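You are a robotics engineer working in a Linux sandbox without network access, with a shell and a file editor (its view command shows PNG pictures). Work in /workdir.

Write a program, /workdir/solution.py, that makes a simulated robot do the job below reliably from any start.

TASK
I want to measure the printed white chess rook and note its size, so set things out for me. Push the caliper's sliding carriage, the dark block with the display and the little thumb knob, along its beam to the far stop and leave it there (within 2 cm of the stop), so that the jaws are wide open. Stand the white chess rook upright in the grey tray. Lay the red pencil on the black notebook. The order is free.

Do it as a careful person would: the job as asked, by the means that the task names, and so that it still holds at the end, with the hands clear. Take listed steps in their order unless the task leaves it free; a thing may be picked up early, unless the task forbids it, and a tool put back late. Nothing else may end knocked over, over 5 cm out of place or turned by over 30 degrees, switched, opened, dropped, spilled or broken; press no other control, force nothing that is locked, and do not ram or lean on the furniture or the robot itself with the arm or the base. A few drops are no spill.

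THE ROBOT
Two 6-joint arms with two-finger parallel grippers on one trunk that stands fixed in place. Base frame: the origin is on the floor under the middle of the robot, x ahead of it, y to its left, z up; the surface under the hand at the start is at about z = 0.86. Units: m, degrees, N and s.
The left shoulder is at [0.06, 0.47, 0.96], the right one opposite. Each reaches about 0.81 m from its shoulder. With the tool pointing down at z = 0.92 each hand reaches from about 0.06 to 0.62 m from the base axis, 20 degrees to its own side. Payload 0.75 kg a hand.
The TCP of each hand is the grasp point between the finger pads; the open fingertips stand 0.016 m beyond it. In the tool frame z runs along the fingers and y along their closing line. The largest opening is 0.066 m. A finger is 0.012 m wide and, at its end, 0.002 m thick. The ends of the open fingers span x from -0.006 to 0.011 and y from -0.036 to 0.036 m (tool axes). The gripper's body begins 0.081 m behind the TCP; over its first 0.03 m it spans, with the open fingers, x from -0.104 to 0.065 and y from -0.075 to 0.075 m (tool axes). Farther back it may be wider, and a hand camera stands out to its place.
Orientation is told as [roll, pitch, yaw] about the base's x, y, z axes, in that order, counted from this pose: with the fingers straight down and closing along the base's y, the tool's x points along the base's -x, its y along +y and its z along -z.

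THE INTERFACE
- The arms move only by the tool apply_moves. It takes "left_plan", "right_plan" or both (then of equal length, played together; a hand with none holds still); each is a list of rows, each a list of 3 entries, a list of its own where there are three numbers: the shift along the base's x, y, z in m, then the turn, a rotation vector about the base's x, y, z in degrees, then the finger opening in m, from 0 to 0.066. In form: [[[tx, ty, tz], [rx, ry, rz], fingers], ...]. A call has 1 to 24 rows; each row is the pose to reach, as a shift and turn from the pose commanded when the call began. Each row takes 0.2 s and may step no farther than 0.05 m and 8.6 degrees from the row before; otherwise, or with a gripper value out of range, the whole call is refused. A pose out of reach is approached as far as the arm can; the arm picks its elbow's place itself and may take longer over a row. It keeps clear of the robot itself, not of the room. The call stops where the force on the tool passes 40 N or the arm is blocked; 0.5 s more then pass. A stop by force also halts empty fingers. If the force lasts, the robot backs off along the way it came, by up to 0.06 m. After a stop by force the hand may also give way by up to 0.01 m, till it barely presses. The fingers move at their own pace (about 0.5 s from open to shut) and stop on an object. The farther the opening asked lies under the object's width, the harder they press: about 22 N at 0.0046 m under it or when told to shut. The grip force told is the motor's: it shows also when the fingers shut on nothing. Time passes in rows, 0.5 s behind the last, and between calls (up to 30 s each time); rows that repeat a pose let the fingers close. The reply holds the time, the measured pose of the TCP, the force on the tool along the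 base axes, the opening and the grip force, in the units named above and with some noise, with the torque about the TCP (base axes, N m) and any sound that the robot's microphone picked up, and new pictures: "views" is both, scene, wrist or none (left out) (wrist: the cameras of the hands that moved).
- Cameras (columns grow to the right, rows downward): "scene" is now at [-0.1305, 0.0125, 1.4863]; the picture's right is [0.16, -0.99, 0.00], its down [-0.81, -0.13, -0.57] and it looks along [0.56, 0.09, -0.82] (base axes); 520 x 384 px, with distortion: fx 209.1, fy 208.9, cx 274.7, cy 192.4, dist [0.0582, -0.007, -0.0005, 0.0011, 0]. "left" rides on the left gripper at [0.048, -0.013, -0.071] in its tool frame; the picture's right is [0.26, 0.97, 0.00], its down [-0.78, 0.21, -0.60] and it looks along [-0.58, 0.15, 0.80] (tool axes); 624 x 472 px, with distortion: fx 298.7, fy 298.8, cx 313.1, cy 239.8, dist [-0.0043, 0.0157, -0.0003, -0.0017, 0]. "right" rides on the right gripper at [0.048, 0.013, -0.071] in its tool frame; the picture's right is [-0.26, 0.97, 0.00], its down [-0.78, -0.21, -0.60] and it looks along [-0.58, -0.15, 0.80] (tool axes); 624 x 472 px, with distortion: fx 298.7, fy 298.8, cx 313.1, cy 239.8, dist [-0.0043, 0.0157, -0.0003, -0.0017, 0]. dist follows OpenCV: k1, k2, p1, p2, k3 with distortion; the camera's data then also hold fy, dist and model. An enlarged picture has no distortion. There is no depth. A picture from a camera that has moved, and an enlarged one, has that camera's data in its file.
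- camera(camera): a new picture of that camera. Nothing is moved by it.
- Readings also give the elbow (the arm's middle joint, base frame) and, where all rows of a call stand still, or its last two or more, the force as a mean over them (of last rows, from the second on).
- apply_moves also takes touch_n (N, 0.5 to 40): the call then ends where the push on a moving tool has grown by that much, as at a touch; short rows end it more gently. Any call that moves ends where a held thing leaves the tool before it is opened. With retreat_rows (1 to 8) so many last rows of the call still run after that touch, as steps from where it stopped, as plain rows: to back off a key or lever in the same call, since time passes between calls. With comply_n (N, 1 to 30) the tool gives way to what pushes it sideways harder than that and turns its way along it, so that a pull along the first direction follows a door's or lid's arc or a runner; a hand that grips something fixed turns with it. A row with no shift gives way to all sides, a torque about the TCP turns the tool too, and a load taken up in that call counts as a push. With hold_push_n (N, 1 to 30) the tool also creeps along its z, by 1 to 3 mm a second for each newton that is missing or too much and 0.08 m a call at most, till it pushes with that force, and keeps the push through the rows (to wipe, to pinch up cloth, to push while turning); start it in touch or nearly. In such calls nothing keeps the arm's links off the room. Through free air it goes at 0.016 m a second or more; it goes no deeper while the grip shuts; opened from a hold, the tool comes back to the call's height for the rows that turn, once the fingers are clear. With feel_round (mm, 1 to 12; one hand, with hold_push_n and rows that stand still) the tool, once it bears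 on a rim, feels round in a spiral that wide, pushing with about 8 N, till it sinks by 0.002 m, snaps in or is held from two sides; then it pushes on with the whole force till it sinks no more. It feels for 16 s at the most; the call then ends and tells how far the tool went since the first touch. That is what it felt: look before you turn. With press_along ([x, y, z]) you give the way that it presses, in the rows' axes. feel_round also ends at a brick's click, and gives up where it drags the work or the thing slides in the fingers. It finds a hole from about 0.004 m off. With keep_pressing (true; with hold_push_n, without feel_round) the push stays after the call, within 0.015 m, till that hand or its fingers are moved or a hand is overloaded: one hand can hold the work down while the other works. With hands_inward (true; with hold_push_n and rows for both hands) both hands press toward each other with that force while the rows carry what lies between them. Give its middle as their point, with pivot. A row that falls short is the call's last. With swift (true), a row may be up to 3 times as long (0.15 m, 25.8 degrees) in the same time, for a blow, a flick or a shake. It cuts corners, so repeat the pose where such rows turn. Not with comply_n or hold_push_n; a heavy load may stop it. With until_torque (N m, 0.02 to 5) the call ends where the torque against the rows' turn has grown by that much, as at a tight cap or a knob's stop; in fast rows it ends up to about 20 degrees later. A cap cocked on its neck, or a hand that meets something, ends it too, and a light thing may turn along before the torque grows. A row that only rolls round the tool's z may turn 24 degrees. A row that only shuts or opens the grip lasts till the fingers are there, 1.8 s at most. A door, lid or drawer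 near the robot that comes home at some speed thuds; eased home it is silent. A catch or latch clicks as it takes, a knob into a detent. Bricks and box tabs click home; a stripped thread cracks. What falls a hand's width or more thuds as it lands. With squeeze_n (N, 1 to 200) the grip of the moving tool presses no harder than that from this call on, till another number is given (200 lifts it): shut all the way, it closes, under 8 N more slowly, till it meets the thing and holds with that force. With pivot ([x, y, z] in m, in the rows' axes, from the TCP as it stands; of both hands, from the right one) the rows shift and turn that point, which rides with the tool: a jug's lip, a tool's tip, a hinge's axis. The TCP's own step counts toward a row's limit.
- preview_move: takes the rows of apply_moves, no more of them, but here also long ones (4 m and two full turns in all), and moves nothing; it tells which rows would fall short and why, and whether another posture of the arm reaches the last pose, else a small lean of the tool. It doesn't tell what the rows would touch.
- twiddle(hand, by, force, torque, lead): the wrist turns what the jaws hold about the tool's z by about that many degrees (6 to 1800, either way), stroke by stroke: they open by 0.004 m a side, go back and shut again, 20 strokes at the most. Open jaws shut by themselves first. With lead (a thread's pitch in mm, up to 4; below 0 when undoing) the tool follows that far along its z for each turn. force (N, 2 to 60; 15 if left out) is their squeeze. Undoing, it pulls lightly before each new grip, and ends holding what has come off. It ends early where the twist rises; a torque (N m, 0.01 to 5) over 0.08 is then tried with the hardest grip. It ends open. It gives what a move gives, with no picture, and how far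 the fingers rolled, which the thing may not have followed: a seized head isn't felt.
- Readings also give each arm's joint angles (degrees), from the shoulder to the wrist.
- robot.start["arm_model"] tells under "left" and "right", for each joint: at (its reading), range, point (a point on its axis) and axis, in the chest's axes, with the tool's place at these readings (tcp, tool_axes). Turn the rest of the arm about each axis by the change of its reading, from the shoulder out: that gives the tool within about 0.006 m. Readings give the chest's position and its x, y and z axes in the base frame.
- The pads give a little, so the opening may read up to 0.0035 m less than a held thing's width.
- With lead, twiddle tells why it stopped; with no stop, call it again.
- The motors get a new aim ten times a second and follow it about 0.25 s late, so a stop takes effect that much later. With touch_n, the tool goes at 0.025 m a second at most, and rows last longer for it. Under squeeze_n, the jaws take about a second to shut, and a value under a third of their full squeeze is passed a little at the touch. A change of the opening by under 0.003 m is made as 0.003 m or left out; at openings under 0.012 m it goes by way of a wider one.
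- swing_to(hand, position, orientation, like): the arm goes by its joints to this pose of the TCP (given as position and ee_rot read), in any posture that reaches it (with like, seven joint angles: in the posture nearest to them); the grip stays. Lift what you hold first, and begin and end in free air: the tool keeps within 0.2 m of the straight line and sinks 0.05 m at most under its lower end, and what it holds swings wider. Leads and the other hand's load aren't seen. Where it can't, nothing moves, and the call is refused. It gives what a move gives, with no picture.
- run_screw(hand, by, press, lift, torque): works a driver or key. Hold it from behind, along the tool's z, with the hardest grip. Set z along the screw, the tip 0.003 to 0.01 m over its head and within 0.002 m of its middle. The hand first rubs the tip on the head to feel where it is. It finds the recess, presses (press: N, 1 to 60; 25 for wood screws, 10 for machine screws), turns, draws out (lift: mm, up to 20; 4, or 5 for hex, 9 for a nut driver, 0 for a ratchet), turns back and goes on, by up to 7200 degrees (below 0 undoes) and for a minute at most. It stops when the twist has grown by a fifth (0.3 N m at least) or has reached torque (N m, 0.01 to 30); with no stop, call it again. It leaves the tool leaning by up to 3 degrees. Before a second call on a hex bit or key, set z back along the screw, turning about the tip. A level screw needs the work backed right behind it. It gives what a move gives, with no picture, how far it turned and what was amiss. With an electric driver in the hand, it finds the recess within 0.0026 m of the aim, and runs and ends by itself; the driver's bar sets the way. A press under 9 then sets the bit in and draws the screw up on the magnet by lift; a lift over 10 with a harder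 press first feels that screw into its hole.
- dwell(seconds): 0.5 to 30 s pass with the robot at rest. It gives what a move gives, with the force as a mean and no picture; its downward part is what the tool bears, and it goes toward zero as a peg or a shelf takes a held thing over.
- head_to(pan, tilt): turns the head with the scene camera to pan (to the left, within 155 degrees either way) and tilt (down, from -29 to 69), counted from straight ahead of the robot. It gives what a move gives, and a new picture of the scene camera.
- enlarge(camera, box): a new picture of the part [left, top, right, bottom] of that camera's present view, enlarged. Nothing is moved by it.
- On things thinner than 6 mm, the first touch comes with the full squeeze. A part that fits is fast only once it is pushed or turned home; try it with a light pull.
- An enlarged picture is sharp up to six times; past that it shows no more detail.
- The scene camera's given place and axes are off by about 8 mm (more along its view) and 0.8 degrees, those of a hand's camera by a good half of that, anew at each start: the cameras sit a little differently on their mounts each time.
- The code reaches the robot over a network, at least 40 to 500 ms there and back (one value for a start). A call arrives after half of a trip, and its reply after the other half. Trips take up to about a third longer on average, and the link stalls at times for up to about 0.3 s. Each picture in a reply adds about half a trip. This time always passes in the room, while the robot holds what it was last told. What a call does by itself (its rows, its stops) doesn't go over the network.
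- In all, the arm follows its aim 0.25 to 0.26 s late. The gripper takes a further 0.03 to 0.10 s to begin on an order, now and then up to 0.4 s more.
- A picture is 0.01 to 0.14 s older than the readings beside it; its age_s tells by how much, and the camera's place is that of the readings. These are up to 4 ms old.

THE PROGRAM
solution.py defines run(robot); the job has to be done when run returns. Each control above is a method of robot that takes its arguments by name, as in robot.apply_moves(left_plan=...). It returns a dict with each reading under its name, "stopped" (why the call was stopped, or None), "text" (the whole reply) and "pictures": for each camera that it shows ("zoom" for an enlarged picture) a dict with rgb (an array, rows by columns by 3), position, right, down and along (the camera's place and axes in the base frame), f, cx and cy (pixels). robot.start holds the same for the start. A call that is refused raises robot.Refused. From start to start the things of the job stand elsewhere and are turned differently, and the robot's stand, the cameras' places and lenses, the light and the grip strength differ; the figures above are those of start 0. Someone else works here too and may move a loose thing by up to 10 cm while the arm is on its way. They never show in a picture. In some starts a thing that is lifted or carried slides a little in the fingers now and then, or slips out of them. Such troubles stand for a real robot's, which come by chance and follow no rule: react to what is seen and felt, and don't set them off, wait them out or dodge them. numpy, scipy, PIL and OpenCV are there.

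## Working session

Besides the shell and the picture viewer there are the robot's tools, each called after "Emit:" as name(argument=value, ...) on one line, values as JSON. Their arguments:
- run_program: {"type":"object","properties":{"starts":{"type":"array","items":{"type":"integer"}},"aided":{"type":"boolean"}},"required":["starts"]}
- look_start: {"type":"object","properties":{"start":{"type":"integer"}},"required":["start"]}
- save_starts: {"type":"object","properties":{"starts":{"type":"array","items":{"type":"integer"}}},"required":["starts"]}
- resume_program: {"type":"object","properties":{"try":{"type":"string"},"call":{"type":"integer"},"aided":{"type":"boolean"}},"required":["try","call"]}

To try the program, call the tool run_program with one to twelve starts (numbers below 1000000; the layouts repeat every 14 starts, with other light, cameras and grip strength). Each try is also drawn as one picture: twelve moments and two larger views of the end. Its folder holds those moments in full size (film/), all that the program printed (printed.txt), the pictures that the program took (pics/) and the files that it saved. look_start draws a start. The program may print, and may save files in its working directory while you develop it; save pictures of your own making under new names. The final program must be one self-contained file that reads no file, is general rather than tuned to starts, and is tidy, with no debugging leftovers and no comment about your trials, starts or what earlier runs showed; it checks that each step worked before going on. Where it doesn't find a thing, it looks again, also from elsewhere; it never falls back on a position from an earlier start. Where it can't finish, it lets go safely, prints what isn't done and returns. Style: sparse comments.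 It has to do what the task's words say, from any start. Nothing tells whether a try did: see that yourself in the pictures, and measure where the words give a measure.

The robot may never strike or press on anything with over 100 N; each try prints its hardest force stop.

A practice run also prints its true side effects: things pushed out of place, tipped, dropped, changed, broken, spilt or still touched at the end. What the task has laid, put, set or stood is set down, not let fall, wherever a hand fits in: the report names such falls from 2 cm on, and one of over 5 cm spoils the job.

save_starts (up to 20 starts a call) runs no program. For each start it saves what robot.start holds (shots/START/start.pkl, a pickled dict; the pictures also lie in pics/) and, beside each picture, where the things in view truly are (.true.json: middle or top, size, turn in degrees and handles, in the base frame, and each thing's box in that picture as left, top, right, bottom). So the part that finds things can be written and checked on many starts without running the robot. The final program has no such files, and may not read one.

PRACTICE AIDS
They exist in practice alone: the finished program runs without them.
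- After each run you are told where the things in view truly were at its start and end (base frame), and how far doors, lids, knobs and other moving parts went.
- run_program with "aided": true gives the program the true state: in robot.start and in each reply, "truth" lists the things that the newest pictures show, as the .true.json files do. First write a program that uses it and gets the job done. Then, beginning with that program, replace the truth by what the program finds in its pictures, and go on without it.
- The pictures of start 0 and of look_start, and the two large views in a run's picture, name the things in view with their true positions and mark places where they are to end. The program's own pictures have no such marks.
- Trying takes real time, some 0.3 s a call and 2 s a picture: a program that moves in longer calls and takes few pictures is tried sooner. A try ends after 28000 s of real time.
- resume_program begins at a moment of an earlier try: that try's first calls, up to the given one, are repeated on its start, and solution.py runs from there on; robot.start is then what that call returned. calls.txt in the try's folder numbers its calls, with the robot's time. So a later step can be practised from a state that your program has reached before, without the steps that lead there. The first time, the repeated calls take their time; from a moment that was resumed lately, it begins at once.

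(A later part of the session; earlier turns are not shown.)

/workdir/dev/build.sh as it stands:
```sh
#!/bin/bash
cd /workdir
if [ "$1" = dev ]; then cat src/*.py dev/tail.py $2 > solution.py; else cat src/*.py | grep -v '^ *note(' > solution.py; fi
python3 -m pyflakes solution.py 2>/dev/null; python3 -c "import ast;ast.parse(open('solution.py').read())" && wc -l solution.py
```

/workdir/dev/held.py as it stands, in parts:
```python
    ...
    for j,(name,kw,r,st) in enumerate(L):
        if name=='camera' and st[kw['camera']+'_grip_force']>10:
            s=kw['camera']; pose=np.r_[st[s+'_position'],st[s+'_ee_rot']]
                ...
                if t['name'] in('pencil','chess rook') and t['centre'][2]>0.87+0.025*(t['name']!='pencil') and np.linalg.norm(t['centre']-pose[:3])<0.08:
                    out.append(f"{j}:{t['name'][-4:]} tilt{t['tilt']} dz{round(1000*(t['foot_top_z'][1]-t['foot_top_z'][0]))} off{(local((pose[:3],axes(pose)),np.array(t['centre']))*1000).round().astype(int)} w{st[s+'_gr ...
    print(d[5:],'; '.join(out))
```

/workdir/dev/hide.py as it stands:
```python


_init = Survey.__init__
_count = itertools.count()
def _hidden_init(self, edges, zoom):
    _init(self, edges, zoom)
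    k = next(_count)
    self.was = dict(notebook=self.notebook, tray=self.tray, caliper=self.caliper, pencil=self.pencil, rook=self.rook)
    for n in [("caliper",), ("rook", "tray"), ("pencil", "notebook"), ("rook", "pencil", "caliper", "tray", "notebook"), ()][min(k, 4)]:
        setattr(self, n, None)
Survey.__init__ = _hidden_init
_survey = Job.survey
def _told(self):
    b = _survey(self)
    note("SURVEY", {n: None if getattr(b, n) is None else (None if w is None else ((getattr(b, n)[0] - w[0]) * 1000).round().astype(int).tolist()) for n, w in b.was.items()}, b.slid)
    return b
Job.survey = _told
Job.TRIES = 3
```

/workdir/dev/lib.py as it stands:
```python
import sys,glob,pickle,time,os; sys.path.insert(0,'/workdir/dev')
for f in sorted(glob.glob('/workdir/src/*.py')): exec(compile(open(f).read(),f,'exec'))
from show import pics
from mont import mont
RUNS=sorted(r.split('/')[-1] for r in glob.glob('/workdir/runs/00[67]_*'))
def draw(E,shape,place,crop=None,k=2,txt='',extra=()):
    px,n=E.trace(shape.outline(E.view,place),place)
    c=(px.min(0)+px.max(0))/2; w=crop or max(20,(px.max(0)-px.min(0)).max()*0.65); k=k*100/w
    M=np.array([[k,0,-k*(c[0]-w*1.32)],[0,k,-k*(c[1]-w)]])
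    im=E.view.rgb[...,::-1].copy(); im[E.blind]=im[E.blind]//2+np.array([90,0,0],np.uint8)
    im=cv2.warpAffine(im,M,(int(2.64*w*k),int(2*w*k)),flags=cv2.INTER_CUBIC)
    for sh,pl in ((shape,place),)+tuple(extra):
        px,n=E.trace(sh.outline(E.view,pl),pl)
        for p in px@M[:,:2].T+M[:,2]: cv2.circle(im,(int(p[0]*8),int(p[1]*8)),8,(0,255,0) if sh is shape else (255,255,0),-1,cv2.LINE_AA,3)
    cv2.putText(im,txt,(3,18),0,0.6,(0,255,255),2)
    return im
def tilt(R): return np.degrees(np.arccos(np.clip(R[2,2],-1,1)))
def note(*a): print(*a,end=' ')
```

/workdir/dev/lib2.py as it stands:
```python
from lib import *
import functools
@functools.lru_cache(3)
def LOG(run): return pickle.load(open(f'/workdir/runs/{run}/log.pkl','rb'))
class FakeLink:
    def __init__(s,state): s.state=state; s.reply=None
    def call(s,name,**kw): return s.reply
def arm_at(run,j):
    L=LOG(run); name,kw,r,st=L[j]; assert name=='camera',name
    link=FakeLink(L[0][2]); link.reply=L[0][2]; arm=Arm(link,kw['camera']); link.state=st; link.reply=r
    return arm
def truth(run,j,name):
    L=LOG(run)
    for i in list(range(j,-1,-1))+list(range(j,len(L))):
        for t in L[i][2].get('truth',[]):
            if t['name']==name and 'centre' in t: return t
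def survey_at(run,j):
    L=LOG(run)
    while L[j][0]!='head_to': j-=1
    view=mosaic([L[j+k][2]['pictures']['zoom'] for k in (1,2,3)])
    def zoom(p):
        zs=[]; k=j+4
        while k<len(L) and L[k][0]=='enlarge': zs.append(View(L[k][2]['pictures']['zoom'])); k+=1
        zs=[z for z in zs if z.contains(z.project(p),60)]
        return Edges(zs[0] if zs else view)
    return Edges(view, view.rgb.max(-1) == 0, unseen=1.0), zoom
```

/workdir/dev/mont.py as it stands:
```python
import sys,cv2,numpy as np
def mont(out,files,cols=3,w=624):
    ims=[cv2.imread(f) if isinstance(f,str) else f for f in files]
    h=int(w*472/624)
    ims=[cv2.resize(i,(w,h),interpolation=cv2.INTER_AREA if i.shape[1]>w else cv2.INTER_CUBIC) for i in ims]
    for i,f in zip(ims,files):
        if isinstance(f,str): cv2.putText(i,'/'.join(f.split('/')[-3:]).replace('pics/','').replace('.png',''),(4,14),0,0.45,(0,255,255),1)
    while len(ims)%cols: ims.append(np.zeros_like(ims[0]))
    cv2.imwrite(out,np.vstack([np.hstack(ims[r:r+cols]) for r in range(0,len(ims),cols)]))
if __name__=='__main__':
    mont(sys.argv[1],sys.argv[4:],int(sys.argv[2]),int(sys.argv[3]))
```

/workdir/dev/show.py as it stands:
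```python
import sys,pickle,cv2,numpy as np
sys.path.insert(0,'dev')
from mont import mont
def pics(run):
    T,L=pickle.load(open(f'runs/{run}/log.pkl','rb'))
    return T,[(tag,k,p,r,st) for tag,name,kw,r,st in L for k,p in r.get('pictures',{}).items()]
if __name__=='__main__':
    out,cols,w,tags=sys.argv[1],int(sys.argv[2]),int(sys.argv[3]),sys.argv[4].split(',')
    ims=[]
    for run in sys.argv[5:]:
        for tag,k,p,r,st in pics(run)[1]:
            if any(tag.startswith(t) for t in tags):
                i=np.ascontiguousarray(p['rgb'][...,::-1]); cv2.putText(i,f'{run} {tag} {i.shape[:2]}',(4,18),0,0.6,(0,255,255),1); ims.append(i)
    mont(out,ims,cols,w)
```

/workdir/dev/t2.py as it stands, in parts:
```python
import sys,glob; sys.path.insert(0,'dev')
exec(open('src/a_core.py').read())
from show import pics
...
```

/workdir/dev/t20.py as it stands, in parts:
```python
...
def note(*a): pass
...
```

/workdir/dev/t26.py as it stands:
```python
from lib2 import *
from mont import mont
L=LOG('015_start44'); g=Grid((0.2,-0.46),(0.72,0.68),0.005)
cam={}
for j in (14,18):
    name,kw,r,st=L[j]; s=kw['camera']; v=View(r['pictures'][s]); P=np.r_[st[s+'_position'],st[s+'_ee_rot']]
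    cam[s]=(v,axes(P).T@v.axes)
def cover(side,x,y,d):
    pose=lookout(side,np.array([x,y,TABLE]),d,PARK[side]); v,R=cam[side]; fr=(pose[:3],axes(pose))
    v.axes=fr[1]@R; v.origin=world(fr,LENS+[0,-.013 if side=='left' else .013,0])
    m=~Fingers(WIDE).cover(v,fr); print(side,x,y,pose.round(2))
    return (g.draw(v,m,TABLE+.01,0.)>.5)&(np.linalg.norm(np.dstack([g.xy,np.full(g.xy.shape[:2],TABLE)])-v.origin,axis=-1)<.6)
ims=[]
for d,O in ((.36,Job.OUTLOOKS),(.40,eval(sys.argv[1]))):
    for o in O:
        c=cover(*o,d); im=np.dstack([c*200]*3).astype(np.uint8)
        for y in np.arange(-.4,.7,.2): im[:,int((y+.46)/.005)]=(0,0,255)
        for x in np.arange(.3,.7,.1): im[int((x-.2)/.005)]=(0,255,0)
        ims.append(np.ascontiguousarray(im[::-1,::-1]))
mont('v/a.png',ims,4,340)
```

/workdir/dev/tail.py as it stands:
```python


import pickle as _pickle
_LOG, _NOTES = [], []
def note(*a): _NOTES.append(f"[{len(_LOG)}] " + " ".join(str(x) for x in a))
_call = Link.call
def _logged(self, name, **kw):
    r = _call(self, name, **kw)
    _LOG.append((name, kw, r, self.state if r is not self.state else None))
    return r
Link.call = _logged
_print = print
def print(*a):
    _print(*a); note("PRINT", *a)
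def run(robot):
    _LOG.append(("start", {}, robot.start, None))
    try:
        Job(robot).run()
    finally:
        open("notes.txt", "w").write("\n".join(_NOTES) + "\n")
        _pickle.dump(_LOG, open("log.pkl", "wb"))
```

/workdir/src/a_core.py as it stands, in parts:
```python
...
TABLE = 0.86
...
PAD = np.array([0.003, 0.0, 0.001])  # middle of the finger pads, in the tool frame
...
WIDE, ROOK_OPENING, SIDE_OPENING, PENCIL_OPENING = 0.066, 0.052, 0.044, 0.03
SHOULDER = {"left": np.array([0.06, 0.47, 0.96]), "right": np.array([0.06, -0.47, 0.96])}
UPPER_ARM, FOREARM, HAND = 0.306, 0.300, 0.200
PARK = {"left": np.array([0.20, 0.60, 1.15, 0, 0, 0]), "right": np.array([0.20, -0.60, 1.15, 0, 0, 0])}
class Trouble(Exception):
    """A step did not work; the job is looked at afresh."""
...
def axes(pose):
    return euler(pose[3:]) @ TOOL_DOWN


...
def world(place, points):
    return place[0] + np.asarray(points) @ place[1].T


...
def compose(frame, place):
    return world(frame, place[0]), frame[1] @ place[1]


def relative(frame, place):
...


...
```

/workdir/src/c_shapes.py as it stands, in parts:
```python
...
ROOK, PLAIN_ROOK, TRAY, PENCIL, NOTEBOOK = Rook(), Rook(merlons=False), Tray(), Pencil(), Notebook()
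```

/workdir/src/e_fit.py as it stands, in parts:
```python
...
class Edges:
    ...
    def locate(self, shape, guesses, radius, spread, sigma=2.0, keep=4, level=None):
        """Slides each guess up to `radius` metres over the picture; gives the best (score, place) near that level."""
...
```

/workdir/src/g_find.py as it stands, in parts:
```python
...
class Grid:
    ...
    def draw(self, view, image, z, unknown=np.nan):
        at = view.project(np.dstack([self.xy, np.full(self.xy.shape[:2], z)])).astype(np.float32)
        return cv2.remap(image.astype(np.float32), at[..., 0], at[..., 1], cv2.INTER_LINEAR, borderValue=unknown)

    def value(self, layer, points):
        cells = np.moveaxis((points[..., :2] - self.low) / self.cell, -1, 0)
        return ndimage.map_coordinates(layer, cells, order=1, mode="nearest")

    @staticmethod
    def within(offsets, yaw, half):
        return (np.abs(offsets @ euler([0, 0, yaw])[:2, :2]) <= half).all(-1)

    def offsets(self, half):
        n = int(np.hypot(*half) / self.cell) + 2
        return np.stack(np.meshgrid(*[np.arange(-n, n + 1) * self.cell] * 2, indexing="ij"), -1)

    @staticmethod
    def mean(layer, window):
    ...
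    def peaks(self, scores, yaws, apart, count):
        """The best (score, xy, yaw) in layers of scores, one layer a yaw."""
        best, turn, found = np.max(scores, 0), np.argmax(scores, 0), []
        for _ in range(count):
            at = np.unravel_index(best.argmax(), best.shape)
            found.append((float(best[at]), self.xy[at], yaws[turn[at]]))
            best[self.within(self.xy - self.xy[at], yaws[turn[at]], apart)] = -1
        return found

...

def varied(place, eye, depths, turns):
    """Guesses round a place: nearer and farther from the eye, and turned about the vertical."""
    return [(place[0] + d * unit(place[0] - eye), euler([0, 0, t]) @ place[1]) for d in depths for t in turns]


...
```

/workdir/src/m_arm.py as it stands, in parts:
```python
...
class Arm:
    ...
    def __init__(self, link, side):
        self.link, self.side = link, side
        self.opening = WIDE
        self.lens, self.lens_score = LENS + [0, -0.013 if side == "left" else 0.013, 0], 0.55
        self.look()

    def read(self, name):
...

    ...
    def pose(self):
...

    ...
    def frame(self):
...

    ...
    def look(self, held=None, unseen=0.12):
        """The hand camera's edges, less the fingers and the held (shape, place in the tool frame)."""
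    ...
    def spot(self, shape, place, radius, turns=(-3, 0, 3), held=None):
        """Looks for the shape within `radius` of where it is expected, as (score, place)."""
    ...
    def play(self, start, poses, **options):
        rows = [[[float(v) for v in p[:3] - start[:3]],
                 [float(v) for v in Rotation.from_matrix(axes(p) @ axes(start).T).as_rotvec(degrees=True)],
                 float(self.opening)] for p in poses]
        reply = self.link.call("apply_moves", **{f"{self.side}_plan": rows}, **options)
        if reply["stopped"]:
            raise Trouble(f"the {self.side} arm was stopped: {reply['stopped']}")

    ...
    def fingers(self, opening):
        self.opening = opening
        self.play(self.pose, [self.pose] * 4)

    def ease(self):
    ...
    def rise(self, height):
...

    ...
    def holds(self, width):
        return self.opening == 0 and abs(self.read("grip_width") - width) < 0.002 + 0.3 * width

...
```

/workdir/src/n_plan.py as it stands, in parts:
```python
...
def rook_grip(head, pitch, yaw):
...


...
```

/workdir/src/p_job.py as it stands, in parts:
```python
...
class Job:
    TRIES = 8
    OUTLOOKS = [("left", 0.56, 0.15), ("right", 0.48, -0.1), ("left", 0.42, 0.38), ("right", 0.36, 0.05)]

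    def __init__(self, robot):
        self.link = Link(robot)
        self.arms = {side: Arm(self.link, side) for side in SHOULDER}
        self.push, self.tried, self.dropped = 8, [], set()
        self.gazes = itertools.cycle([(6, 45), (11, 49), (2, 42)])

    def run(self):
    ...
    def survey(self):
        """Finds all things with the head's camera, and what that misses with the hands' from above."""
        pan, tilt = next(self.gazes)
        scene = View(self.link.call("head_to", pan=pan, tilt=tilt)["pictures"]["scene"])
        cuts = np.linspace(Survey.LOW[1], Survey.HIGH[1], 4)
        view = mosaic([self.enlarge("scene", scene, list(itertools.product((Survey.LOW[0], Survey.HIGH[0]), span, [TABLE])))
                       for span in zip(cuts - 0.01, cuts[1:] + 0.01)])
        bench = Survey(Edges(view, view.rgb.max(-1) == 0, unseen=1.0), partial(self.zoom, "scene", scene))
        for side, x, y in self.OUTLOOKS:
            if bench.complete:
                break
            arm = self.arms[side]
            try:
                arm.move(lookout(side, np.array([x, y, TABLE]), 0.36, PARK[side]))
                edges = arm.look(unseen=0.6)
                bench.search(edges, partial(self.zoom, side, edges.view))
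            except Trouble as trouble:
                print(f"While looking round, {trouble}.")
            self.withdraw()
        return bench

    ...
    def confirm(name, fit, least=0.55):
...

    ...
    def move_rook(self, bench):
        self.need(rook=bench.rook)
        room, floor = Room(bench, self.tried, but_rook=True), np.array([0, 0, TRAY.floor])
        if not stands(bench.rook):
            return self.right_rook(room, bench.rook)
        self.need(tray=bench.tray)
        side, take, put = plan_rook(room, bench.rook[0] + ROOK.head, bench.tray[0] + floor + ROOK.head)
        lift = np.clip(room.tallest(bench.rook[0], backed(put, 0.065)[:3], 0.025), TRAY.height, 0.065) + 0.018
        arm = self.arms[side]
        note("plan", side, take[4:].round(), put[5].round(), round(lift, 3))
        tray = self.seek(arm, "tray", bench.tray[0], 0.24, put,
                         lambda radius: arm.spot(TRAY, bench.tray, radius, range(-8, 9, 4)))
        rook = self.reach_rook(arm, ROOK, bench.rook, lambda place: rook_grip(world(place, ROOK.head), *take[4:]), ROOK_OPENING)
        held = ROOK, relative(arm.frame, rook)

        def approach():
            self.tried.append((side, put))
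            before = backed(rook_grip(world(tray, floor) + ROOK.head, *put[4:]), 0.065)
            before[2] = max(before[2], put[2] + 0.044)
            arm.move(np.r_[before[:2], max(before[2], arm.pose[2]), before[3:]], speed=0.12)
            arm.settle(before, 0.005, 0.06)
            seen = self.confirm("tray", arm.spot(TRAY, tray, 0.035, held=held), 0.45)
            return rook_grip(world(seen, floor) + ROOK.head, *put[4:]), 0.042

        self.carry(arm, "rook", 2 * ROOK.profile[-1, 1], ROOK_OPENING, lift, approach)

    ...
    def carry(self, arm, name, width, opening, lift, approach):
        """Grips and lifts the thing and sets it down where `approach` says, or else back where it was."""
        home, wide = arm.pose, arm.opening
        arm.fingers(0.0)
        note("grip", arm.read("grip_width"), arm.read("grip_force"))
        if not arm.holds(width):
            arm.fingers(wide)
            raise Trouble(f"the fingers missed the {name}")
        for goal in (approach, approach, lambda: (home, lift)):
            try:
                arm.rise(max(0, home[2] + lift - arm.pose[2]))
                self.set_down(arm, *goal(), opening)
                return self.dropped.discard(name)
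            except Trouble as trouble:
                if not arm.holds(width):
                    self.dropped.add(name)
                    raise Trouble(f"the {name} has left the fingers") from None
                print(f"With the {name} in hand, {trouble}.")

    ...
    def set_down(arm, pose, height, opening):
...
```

View /workdir/v/a.png

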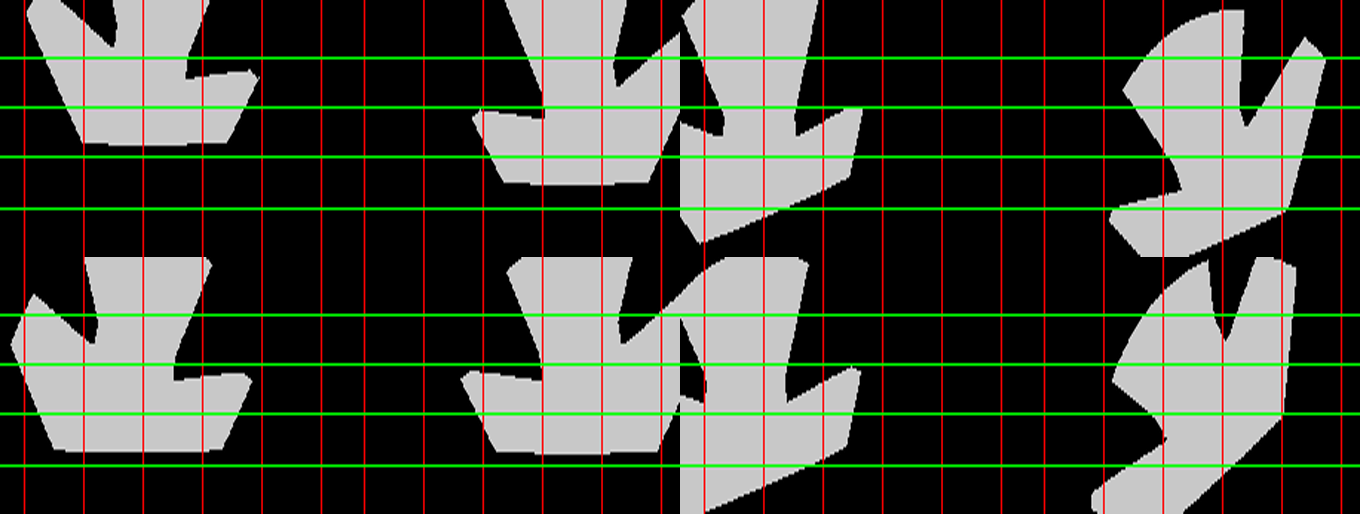

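```bash
cd /workdir && sed -i 's/for d,O in ((.36,Job.OUTLOOKS),(.40,eval(sys.argv\[1\]))):/for d,O in ((.40,eval(sys.argv[1])),):/' dev/t26.py && python3 dev/t26.py '[("left",0.36,0.38),("right",0.36,-0.16),("left",0.34,0.12),("right",0.5,0.02),("left",0.52,0.1),("right",0.34,0.0),("left",0.33,0.25),("right",0.5,-0.15)]'
```

```text
left 0.36 0.38 [0.27 0.38 1.17 0.   0.   0.  ]
right 0.36 -0.16 [ 0.28 -0.18  1.17  0.    0.   15.  ]
left 0.34 0.12 [  0.26   0.14   1.17   0.     0.   -15.  ]
right 0.5 0.02 [  0.34  -0.07   1.12   0.   -20.    30.  ]
left 0.52 0.1 [  0.4    0.17   1.15   0.   -10.   -30.  ]
right 0.34 0.0 [  0.22  -0.07   1.15   0.   -10.    30.  ]
left 0.33 0.25 [  0.25   0.27   1.17   0.     0.   -15.  ]
right 0.5 -0.15 [  0.37  -0.19   1.15   0.   -10.    15.  ]
```

View /workdir/v/a.png

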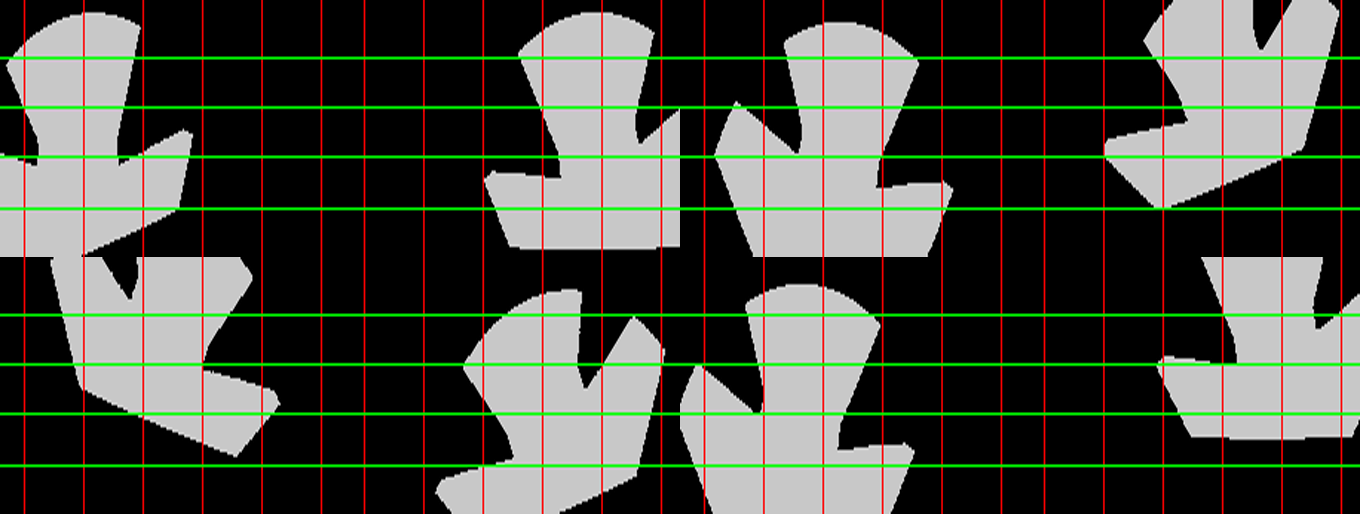

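```bash
cd /workdir && python3 - <<'EOF'
p='src/p_job.py'; s=open(p).read()
s=s.replace('OUTLOOKS = [("left", 0.56, 0.15), ("right", 0.48, -0.1), ("left", 0.42, 0.38), ("right", 0.36, 0.05)]','OUTLOOKS = [("left", 0.34, 0.12), ("right", 0.36, -0.16), ("left", 0.36, 0.38), ("right", 0.5, 0.02), ("left", 0.52, 0.1)]')
s=s.replace("np.array([x, y, TABLE]), 0.36, PARK[side]","np.array([x, y, TABLE]), 0.4, PARK[side]")
open(p,'w').write(s)
EOF
cat dev/drop.py; dev/build.sh dev dev/hide.py
```

```text
# practice only: lets the rook fall once on the way, to get a fallen rook
_carry = Job.carry
def _dropping(self, arm, name, width, opening, lift, approach):
    if name != "rook" or getattr(self, "dropped", False):
        return _carry(self, arm, name, width, opening, lift, approach)
    self.dropped = True
    rng = np.random.default_rng(int(abs(arm.pose[0]) * 1e6))
    arm.fingers(0.0); arm.rise(0.03)
    p = arm.pose; p[3] += rng.choice([-1, 1]) * rng.uniform(25, 40); p[4] -= rng.uniform(10, 25); p[0] -= 0.02; p[2] += 0.02
    arm.move(p); arm.fingers(0.066)
    raise Trouble("practice drop")
Job.carry = _dropping
Job.caliper_open = staticmethod(lambda b: True)
Job.pencil_on_notebook = staticmethod(lambda b: True)
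Job.TRIES = 5
1398 solution.py
```

Emit:
run_program(starts=[48,49,52], aided=true)

```text
start 48: the program ran to its end; ended at 335 s after 191 calls; force stops 0; side effects: none; picture: runs/016_start48/film.png
truly, at the start (base frame, m): caliper slider middle [0.323, -0.159, 0.868], slid to 0.0 (shut 0.0, open 0.12); chess rook middle [0.434, -0.019, 0.884], turned -172.0 degrees; parts tray top [0.46, 0.059, 0.864], turned 0.0 degrees; pencil middle [0.39, 0.168, 0.864], turned -16.0 degrees; notebook middle [0.332, 0.362, 0.866], turned -66.0 degrees; caliper middle [0.34, -0.095, 0.862], turned 90.0 degrees; parts tray middle [0.46, 0.059, 0.874], turned 0.0 degrees; corner bracket middle [0.515, -0.08, 0.88], turned 106.0 degrees; soldering iron middle [0.591, 0.3, 0.899], turned -90.0 degrees; chess pawn middle [0.565, -0.035, 0.882], turned -55.0 degrees; soldering iron rest middle [0.625, 0.3, 0.883], turned -90.0 degrees; kit cup middle [0.545, 0.47, 0.888], turned 90.0 degrees; tinned lamp board middle [0.565, -0.15, 0.866], turned -86.0 degrees; bearing drawer middle [0.394, -0.005, 0.715], slid to 0.0 (shut 0.0, open 0.336); pasted sensor board middle [0.565, -0.25, 0.866], turned -96.0 degrees; soldering station power switch middle [0.716, 0.108, 0.913], turned to -0.0 degrees (shut 0.0, open 44.0)
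truly, at the end (base frame, m): caliper slider middle [0.325, -0.034, 0.868], slid to 0.12 (shut 0.0, open 0.12); chess rook middle [0.455, 0.055, 0.888], turned -155.0 degrees; parts tray top [0.46, 0.059, 0.864], turned 0.0 degrees; pencil middle [0.324, 0.362, 0.877], turned -2.0 degrees; notebook middle [0.332, 0.362, 0.866], turned -66.0 degrees; mug middle [0.35, -0.582, 0.907], turned 90.0 degrees; nut cup middle [0.545, 0.58, 0.89], turned 90.0 degrees; screw cup middle [0.545, 0.68, 0.89], turned 90.0 degrees
truly, parts that move: caliper slider slides from 0 (shut) to 120 (open) mm: 0 at the start, 0 to 120 on the way, 120 at the end; bearing drawer slides from 0 (shut) to 336 (open) mm: 0 at the start, 0 to 0 on the way, 0 at the end; soldering station power switch turns from 0 (shut) to 44 (open) degrees: -0 at the start, -0 to -0 on the way, -0 at the end; reflow plate power switch turns from 0 (shut) to 44 (open) degrees: -0 at the start, -0 to -0 on the way, -0 at the end; pulley drawer slides from 0 (shut) to 336 (open) mm: 0 at the start, 0 to 0 on the way, 0 at the end; nozzle drawer slides from 0 (shut) to 336 (open) mm: 0 at the start, 0 to 0 on the way, 0 at the end; soldering station heat dial turns from 0 (shut) to 120 (open) degrees: 0 at the start, 0 to 0 on the way, 0 at the end; hand tool drawer slides from 0 (shut) to 336 (open) mm: 0 at the start, 0 to 0 on the way, 0 at the end
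All done.

start 49: the program ran to its end; ended at 318 s after 144 calls; force stops 0; side effects: none; picture: runs/016_start49/film.png
truly, at the start (base frame, m): caliper slider middle [0.323, -0.209, 0.868], slid to 0.0 (shut 0.0, open 0.12); chess rook middle [0.448, 0.082, 0.884], turned -80.0 degrees; parts tray top [0.59, 0.1, 0.864], turned -179.0 degrees; pencil middle [0.436, 0.175, 0.864], turned -172.0 degrees; notebook middle [0.363, 0.409, 0.866], turned 90.0 degrees; caliper middle [0.34, -0.145, 0.862], turned 90.0 degrees; soldering iron middle [0.591, 0.25, 0.899], turned -90.0 degrees; kit cup middle [0.545, 0.42, 0.888], turned 90.0 degrees; soldering iron rest middle [0.625, 0.25, 0.883], turned -90.0 degrees; corner bracket middle [0.515, -0.13, 0.88], turned 106.0 degrees; parts tray middle [0.59, 0.1, 0.874], turned -179.0 degrees; chess pawn middle [0.565, -0.085, 0.882], turned -55.0 degrees; bearing drawer middle [0.394, -0.055, 0.715], slid to 0.0 (shut 0.0, open 0.336); nut cup middle [0.545, 0.53, 0.89], turned 90.0 degrees; tinned lamp board middle [0.565, -0.2, 0.866], turned -86.0 degrees; solder reel middle [0.695, 0.38, 0.874], turned 90.0 degrees
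truly, at the end (base frame, m): caliper slider middle [0.324, -0.085, 0.868], slid to 0.12 (shut 0.0, open 0.12); chess rook middle [0.59, 0.1, 0.888], turned -69.0 degrees; parts tray top [0.59, 0.1, 0.864], turned -179.0 degrees; pencil middle [0.363, 0.409, 0.877], turned 155.0 degrees; notebook middle [0.363, 0.409, 0.866], turned 90.0 degrees; mug middle [0.35, -0.632, 0.907], turned 90.0 degrees; screw cup middle [0.545, 0.63, 0.89], turned 90.0 degrees; nut cup middle [0.545, 0.53, 0.89], turned 90.0 degrees
truly, parts that move: caliper slider slides from 0 (shut) to 120 (open) mm: 0 at the start, 0 to 120 on the way, 120 at the end; bearing drawer slides from 0 (shut) to 336 (open) mm: 0 at the start, 0 to 0 on the way, 0 at the end; reflow plate power switch turns from 0 (shut) to 44 (open) degrees: -0 at the start, -0 to -0 on the way, -0 at the end; pulley drawer slides from 0 (shut) to 336 (open) mm: 0 at the start, 0 to 0 on the way, 0 at the end; nozzle drawer slides from 0 (shut) to 336 (open) mm: 0 at the start, 0 to 0 on the way, 0 at the end; soldering station heat dial turns from 0 (shut) to 120 (open) degrees: 0 at the start, 0 to 0 on the way, 0 at the end; soldering station power switch turns from 0 (shut) to 44 (open) degrees: -0 at the start, -0 to -0 on the way, -0 at the end; hand tool drawer slides from 0 (shut) to 336 (open) mm: 0 at the start, 0 to 0 on the way, 0 at the end
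All done.

start 52: the program ran to its end; ended at 405 s after 209 calls; force stops 0; side effects: none; picture: runs/016_start52/film.png
truly, at the start (base frame, m): caliper slider middle [0.323, -0.209, 0.868], slid to 0.0 (shut 0.0, open 0.12); chess rook middle [0.434, -0.096, 0.884], turned -104.0 degrees; parts tray top [0.502, 0.113, 0.864], turned -65.0 degrees; pencil middle [0.276, 0.206, 0.864], turned -160.0 degrees; notebook middle [0.353, 0.401, 0.866], turned -50.0 degrees; caliper middle [0.34, -0.145, 0.862], turned 90.0 degrees; kit cup middle [0.545, 0.42, 0.888], turned 90.0 degrees; soldering iron middle [0.591, 0.25, 0.899], turned -90.0 degrees; parts tray middle [0.502, 0.113, 0.874], turned -65.0 degrees; soldering iron rest middle [0.625, 0.25, 0.883], turned -90.0 degrees; corner bracket middle [0.515, -0.13, 0.88], turned 106.0 degrees; nut cup middle [0.545, 0.53, 0.89], turned 90.0 degrees; chess pawn middle [0.565, -0.085, 0.882], turned -55.0 degrees; bearing drawer middle [0.394, -0.055, 0.715], slid to 0.0 (shut 0.0, open 0.336); solder reel middle [0.695, 0.38, 0.874], turned 90.0 degrees; hand tool drawer middle [0.394, 0.435, 0.715], slid to 0.0 (shut 0.0, open 0.336)
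truly, at the end (base frame, m): caliper slider middle [0.325, -0.085, 0.868], slid to 0.12 (shut 0.0, open 0.12); chess rook middle [0.507, 0.114, 0.888], turned -135.0 degrees; parts tray top [0.502, 0.112, 0.864], turned -65.0 degrees; pencil middle [0.356, 0.402, 0.877], turned 16.0 degrees; notebook middle [0.353, 0.401, 0.866], turned -50.0 degrees; mug middle [0.35, -0.632, 0.907], turned 90.0 degrees; screw cup middle [0.545, 0.63, 0.89], turned 90.0 degrees; nut cup middle [0.545, 0.53, 0.89], turned 90.0 degrees
truly, parts that move: caliper slider slides from 0 (shut) to 120 (open) mm: 0 at the start, 0 to 120 on the way, 120 at the end; bearing drawer slides from 0 (shut) to 336 (open) mm: 0 at the start, 0 to 0 on the way, 0 at the end; hand tool drawer slides from 0 (shut) to 336 (open) mm: 0 at the start, 0 to 0 on the way, 0 at the end; soldering station power switch turns from 0 (shut) to 44 (open) degrees: -0 at the start, -0 to -0 on the way, -0 at the end; soldering station heat dial turns from 0 (shut) to 120 (open) degrees: 0 at the start, 0 to 0 on the way, 0 at the end; reflow plate power switch turns from 0 (shut) to 44 (open) degrees: -0 at the start, -0 to -0 on the way, -0 at the end; pulley drawer slides from 0 (shut) to 336 (open) mm: 0 at the start, 0 to 0 on the way, 0 at the end
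Looking again: no pose in reach for the caliper.
Looking again: the notebook is not in sight.
Looking again: no pose in reach for the caliper.
All done.
```

```bash
cd /workdir && for s in 48 49 52; do echo == $s; grep -E 'SURVEY|PRINT' runs/016_start$s/notes.txt | cut -c1-200; done; grep -E '\] Caliper' runs/016_start52/notes.txt | tr '\n' ';' | cut -c1-1500; echo;  grep -E '\] N ' runs/016_start52/notes.txt | tr '\n' ';' | cut -c1-900
```

```text
== 48
[20] SURVEY {'notebook': [0, 0, 0], 'tray': [0, 0, 0], 'caliper': [4, -13, 0], 'pencil': [0, 0, 0], 'rook': [0, 0, 0]} 0.0014
[104] SURVEY {'notebook': [0, 0, 0], 'tray': [3, -2, 0], 'caliper': [0, 0, 0], 'pencil': [0, 0, 0], 'rook': [4, -12, 0]} 0.12
[144] SURVEY {'notebook': [-23, -18, 0], 'tray': [0, 0, 0], 'caliper': [0, 0, 0], 'pencil': [-6, -8, 0], 'rook': [0, 0, 0]} 0.12
[192] SURVEY {'notebook': [5, -21, 0], 'tray': [4, -3, 0], 'caliper': [4, -11, 0], 'pencil': [-23, -8, -12], 'rook': [4, -2, 0]} 0.12
[192] PRINT All done.
== 49
[17] SURVEY {'notebook': [0, 0, 0], 'tray': [0, 0, 0], 'caliper': [-3, -9, 0], 'pencil': [0, 0, 0], 'rook': [0, 0, 0]} 0.0123
[66] SURVEY {'notebook': [0, 0, 0], 'tray': [9, -2, 0], 'caliper': [0, 0, 0], 'pencil': [0, 0, 0], 'rook': [8, 1, 0]} 0.12
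[103] SURVEY {'notebook': [2, 9, 0], 'tray': [0, 0, 0], 'caliper': [0, 0, 0], 'pencil': [2, 2, 0], 'rook': [0, 0, 0]} 0.12
[145] SURVEY {'notebook': [4, 9, 0], 'tray': [7, -2, 0], 'caliper': [-2, -2, 0], 'pencil': [7, 14, 0], 'rook': [8, 1, 0]} 0.12
[145] PRINT All done.
== 52
[16] SURVEY {'notebook': [0, 0, 0], 'tray': [0, 0, 0], 'caliper': [416, 231, 0], 'pencil': [0, 0, 0], 'rook': [0, 0, 0]} 0.08549999999999999
[16] PRINT Looking again: no pose in reach for the caliper.
[40] SURVEY {'notebook': [0, 0, 0], 'tray': [20, 2, 0], 'caliper': [0, 0, 0], 'pencil': [0, 0, 0], 'rook': [-5, 7, 0]} 0.0034000000000000002
[97] SURVEY {'notebook': None, 'tray': [0, 0, 0], 'caliper': [0, 0, 0], 'pencil': [12, -4, 0], 'rook': [0, 0, 0]} 0.0027
[97] PRINT Looking again: the notebook is not in sight.
[124] SURVEY {'notebook': None, 'tray': [23, 3, 0], 'caliper': [414, 230, 0], 'pencil': [6, -6, 0], 'rook': [24, 6, 0]} 0.08149999999999999
[124] PRINT Looking again: no pose in reach for the caliper.
[129] SURVEY {'notebook': [0, 0, 0], 'tray': [0, 0, 0], 'caliper': [0, 0, 0], 'pencil': [0, 0, 0], 'rook': [0, 0, 0]} 0.0027
[167] SURVEY {'notebook': [0, 0, 0], 'tray': [0, 0, 0], 'caliper': [0, 0, 0], 'pencil': [0, 0, 0], 'rook': [0, 0, 0]} 0.0027
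[210] SURVEY {'notebook': [0, 0, 0], 'tray': [0, 0, 0], 'caliper': [0, 0, 0], 'pencil': [0, 0, 0], 'rook': [0, 0, 0]} 0.1186
[210] PRINT All done.
[11] Caliper [(0.76, 0.75), (0.54, 0.35), (0.53, 0.47)];[14] Caliper [(0.74, 0.78), (0.67, 0.56), (0.64, 0.51)];[20] Caliper [(0.76, 0.74), (0.53, 0.36), (0.53, 0.76)];[76] Caliper [(0.77, 0.74), (0.54, 0.35), (0.53, 0.47)];[101] Caliper [(0.76, 0.74), (0.54, 0.36), (0.53, 0.47)];[104] Caliper [(0.82, 0.77), (0.66, 0.52), (0.65, 0.53)];[128] Caliper [(0.76, 0.74), (0.53, 0.36), (0.52, 0.77)];[166] Caliper [(0.77, 0.74), (0.54, 0.37), (0.53, 0.46)];[209] Caliper [(0.8, 0.74), (0.54, 0.35), (0.53, 0.46)];

[11] N 0.72 0.88;[20] N 0.76 0.89;[76] N 0.75 0.89;[79] N 0.28 0.73;[79] N 0.04 0.13;[79] N 0.03 0.17;[79] N 0.03 0.12;[79] N 0.03 0.46;[79] N 0.03 0.73;[83] N 0.2 0.67;[83] N 0.11 0.66;[83] N 0.07 0.67;[83] N 0.05 0.59;[83] N 0.05 0.67;[83] N 0.05 0.59;[87] N 0.19 0.78;[87] N 0.07 0.28;[87] N 0.04 0.45;[87] N 0.04 0.29;[87] N 0.04 0.37;[87] N 0.04 0.26;[91] N 0.1 0.69;[91] N 0.05 0.55;[91] N 0.05 0.7;[91] N 0.04 0.26;[91] N 0.04 0.71;[91] N 0.04 0.55;[95] N 0.04 0.24;[95] N 0.04 0.28;[95] N 0.03 0.2;[95] N 0.03 0.39;[95] N 0.03 0.25;[95] N 0.03 0.19;[101] N 0.72 0.88;[104] N 0.23 0.72;[104] N 0.05 0.47;[104] N 0.05 0.73;[104] N 0.04 0.38;[104] N 0.03 0.0;[104] N 0.03 0.0;[110] N 0.21 0.68;[110] N 0.1 0.68;[110] N 0.08 0.65;[110] N 0.06 0.56;[110] N 0.06 0.66;[110] N 0.06 0.6;[114] N 0.18 0.79;[114] N 0.07 0.28;[114] N 0.04 0.29;[114] N 0.04 0.44;[114] N 0.03 0.18;[114] N 0.03 0.21;[118]
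```

```bash
cd /workdir && cat > dev/t27.py <<'EOF'
from lib2 import *
ims=[]
for run in sorted(r[5:] for r in glob.glob('runs/014_*')):
    L=LOG(run)
    for j,(name,kw,r,st) in enumerate(L):
        if name=='camera' and st[kw['camera']+'_grip_force']>10 and st[kw['camera']+'_grip_width']>.015:
            im=np.ascontiguousarray(r['pictures'][kw['camera']]['rgb'][...,::-1]).copy(); cv2.putText(im,f'{run} {j}',(4,24),0,0.8,(0,255,255),2); ims.append(im)
mont('v/a.png',ims,4,390)
EOF
python3 dev/t27.py
```

```text
(no output)
```

View /workdir/v/a.png

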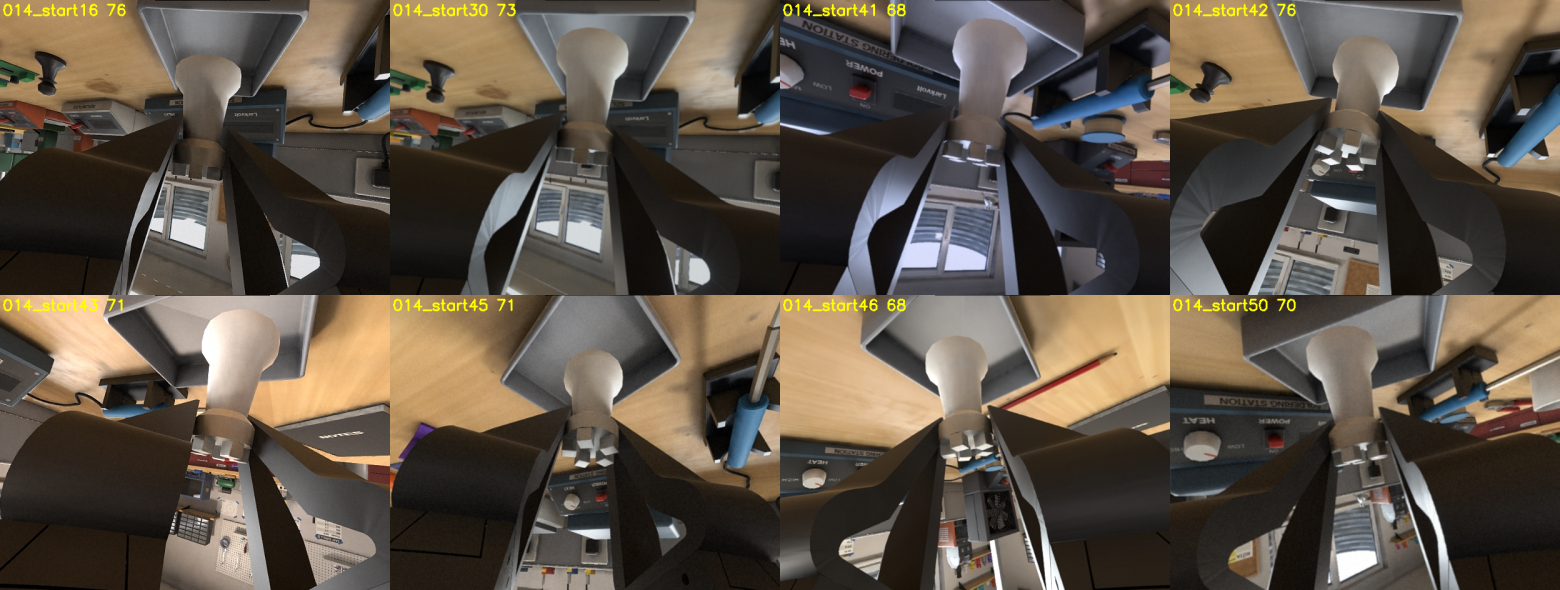

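```bash
cd /workdir && cat > dev/t28.py <<'EOF'
from lib2 import *
import lib
lib.note=lambda *a:None
ims=[]
def hanging(arm, edges, place):
    """The rook as it now hangs in the fingers"""
    guesses=[]
    for tilt in range(-20,21,5):
        turn=Rotation.from_rotvec(tilt*arm.frame[1][:,1],degrees=True).as_matrix()
        head=world(place,ROOK.head)
        guesses+=varied((head+turn@(place[0]-head),turn@place[1]),edges.view.origin,(-0.006,0,0.006),[0])
    return edges.locate(PLAIN_ROOK,guesses,0.015,[0.005,0.005,0.005,4,4,0],4.0)
for run in sorted(r[5:] for r in glob.glob('runs/01[14]_*') if glob.glob(r+'/log.pkl')):
    L=LOG(run)
    for j,(name,kw,r,st) in enumerate(L):
        if name=='camera' and st[kw['camera']+'_grip_force']>10 and st[kw['camera']+'_grip_width']>.015:
            arm=arm_at(run,j); t0=time.time(); edges=arm.look(unseen=0.6)
            pred=world(arm.frame,PAD)-ROOK.head,np.eye(3)
            s,p=hanging(arm,edges,pred)
            T=truth(run,j,'chess rook')
            print(run,j,round(s,2),'base off',((p[0]-pred[0])*1000).round(),'head off(tool)',((world(p,ROOK.head)-world(pred,ROOK.head))@arm.frame[1]*1000).round(),'tilt',round(tilt(p[1])),'true',T['tilt'],round(time.time()-t0,1))
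            ims.append(draw(edges,PLAIN_ROOK,p,k=1,txt=run[4:]))
mont('v/a.png',ims,6,260)
EOF
python3 dev/t28.py
```

```text
011_start2 76 0.62 base off [-3. -2.  0.] head off(tool) [ 2.  1. -2.] tilt 5 true 0 0.4
011_start29 70 0.61 base off [-0. -0.  4.] head off(tool) [ 1. -0. -5.] tilt 5 true 4 0.3
011_start31 122 0.53 base off [-4.  1.  5.] head off(tool) [ 1. -1. -5.] tilt 1 true 1 0.3
011_start33 66 0.64 base off [0. 3. 2.] head off(tool) [ 4. -0. -5.] tilt 7 true 4 0.3
011_start34 118 0.59 base off [-4. -2.  1.] head off(tool) [ 3. -0. -2.] tilt 6 true 1 0.3
011_start35 71 0.61 base off [-3.  2.  2.] head off(tool) [ 2. -0. -3.] tilt 0 true 0 0.3
011_start37 67 0.58 base off [-3. -3.  3.] head off(tool) [ 4. -0. -6.] tilt 9 true 3 0.3
011_start38 124 0.68 base off [ 0. -2. -2.] head off(tool) [0. 0. 4.] tilt 1 true 6 0.3
011_start39 67 0.58 base off [-2.  1.  4.] head off(tool) [ 1. -0. -5.] tilt 1 true 0 0.3
011_start40 66 0.63 base off [-0.  3.  3.] head off(tool) [ 1. -0. -4.] tilt 4 true 0 0.3
014_start16 76 0.6 base off [ 2. -5.  7.] head off(tool) [-6.  0. -3.] tilt 5 true 2 0.3
014_start30 73 0.65 base off [-1. -5. -1.] head off(tool) [1. 0. 0.] tilt 6 true 0 0.3
014_start41 68 0.61 base off [-3. -2.  1.] head off(tool) [-0. -0. -2.] tilt 3 true 1 0.3
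014_start42 76 0.55 base off [2. 1. 5.] head off(tool) [ 2.  0. -6.] tilt 9 true 2 0.3
014_start43 71 0.68 base off [-5. -0. -0.] head off(tool) [-0.  4.  1.] tilt 4 true 4 0.3
014_start45 71 0.55 base off [-2.  3.  2.] head off(tool) [-4.  4. -0.] tilt 10 true 1 0.3
014_start46 68 0.66 base off [ 5.  3. -4.] head off(tool) [-0. -3.  6.] tilt 2 true 0 0.3
014_start50 70 0.63 base off [ 4. -0. -2.] head off(tool) [-1. -3.  4.] tilt 1 true 2 0.3
```

View /workdir/v/a.png

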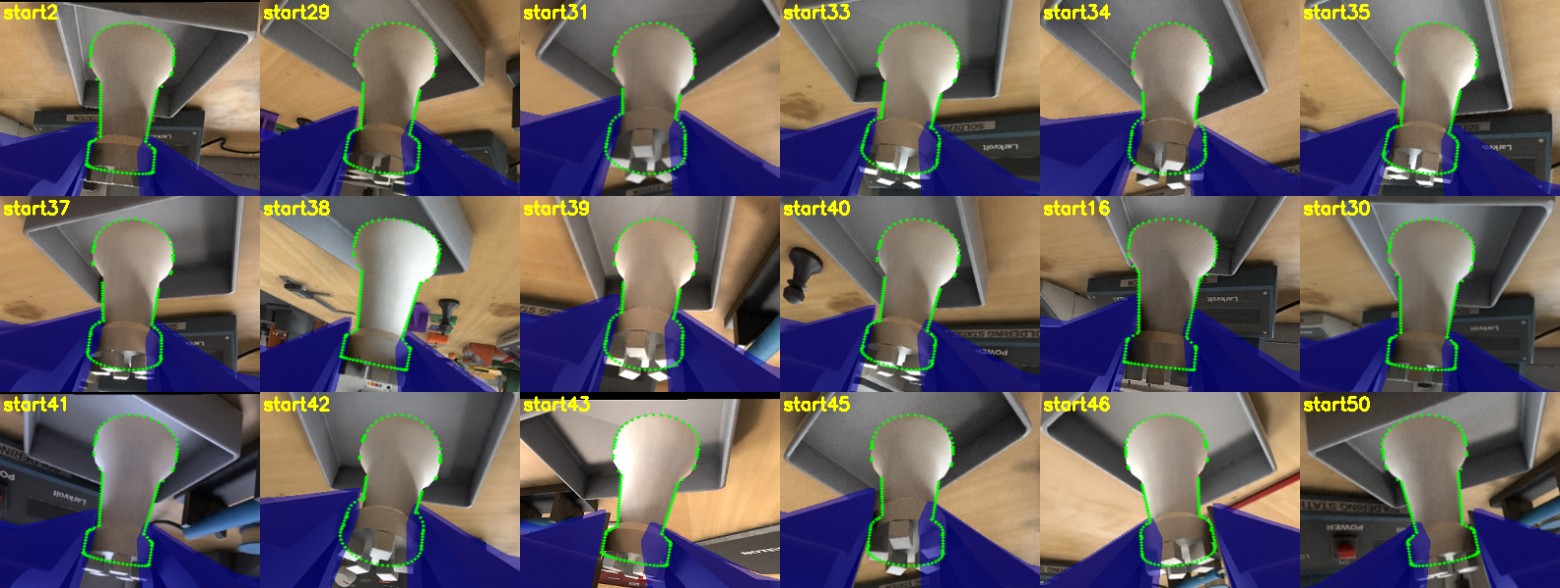

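```bash
cd /workdir && for d in runs/011_start{2,29,31,33,34,35,37,38,39,40} runs/014_*; do echo -n "${d:9}:"; grep -B1 'release 0.02' $d/notes.txt | head -1 | awk '{printf "%s ", $4}'; done; echo
python3 - <<'EOF'
p='src/g_find.py'; s=open(p).read()
s=s.replace('''        """The best (score, xy, yaw) in layers of scores, one layer a yaw."""
        best, turn, found = np.max(scores, 0), np.argmax(scores, 0), []
''','''        """The best (score, xy, yaw) within the arms' reach in layers of scores, one layer a yaw."""
        best, turn, found = np.max(scores, 0), np.argmax(scores, 0), []
        best[np.all([np.linalg.norm(self.xy - at[:2], axis=-1) > REACH for at in SHOULDER.values()], 0)] = -1
''')
s=s.replace('''def varied(place, eye''','''def find_held_rook(edges, hand, held):
    """Where the rook now sits in the tool frame; it may have slid or swung about the pads."""
    place, guesses = compose(hand, held), []
    head = world(place, ROOK.head)
    for swing in np.arange(-25, 26, 5):
        turn = Rotation.from_rotvec(swing * hand[1][:, 1], degrees=True).as_matrix()
        guesses += varied((head + turn @ (place[0] - head), turn @ place[1]), edges.view.origin, (-0.006, 0, 0.006), [0])
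    score, found = edges.locate(PLAIN_ROOK, guesses, 0.015, [0.005, 0.005, 0.005, 4, 4, 0], 4.0)
    note("held", round(score, 2), ((found[0] - place[0]) * 1000).round(), round(np.degrees(np.arccos(found[1][2, 2]))))
    return relative(hand, found) if score > 0.45 else held


def varied(place, eye''')
open(p,'w').write(s)

p='src/a_core.py'; s=open(p).read()
s=s.replace("UPPER_ARM, FOREARM, HAND = 0.306, 0.300, 0.200","UPPER_ARM, FOREARM, HAND, REACH = 0.306, 0.300, 0.200, 0.77")
open(p,'w').write(s)

p='src/m_arm.py'; s=open(p).read()
s=s.replace('''        self.opening = WIDE
        self.lens,''','''        self.opening, self.load = WIDE, None
        self.lens,''')
s=s.replace('''        if reply["stopped"]:
            raise''','''        if self.load and not self.holds(self.load):
            self.load = None
            raise Trouble(f"the {self.side} hand has lost its hold")
        if reply["stopped"]:
            raise''')
s=s.replace('''        self.opening = opening
        self.play(self.pose, [self.pose] * 4)
''','''        self.opening, self.load = opening, None
        self.play(self.pose, [self.pose] * 4)

    def grip(self, width):
        """Shuts the fingers and tells whether they hold a thing of this width; if so, each move checks that."""
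        wide = self.opening
        self.fingers(0.0)
        note("grip", self.read("grip_width"), self.read("grip_force"))
        if self.holds(width):
            self.load = width
        else:
            self.fingers(wide)
        return self.load is not None
''')
s=s.replace('return self.opening == 0 and abs(self.read("grip_width") - width)','return abs(self.read("grip_width") - width)')
open(p,'w').write(s)

p='src/p_job.py'; s=open(p).read()
old=s[s.index("        home, wide = arm.pose, arm.opening"):s.index("    @staticmethod\n    def set_down")]
new='''        home = arm.pose
        if not arm.grip(width):
            raise Trouble(f"the fingers missed the {name}")
        for goal in (approach, approach, lambda: (home, lift)):
            try:
                arm.rise(max(0, home[2] + lift - arm.pose[2]))
                self.set_down(arm, *goal(), opening)
                return self.dropped.discard(name)
            except Trouble as trouble:
                if not arm.load:
                    self.dropped.add(name)
                    raise Trouble(f"the {name} has left the fingers") from None
                print(f"With the {name} in hand, {trouble}.")

'''
s=s.replace(old,new)
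s=s.replace('''        held = ROOK, relative(arm.frame, rook)
''','''        gripped = relative(arm.frame, rook)
''')
s=s.replace('''            seen = self.confirm("tray", arm.spot(TRAY, tray, 0.035, held=held), 0.45)
            return rook_grip(world(seen, floor) + ROOK.head, *put[4:]), 0.042
''','''            held = find_held_rook(arm.look(unseen=0.6), arm.frame, gripped)
            seen = self.confirm("tray", arm.spot(TRAY, tray, 0.035, held=(ROOK, held)), 0.45)
            return np.r_[world(seen, floor) - axes(put) @ held[0], put[3:]], 0.042
''')
open(p,'w').write(s)
EOF
dev/build.sh dev
```

```text
start2:3.8 start29:1.5 start31:0.0 start33:-1.2 start34:-0.3 start35:2.7 start37:1.8 start38:4.3 start39:-3.3 start40:0.8 start16:-4.5 start30:2.0 start41:-2.5 start42:-5.2 start43:-0.4 start45:1.5 start46:2.0 start50:-0.5 
1405 solution.py
```

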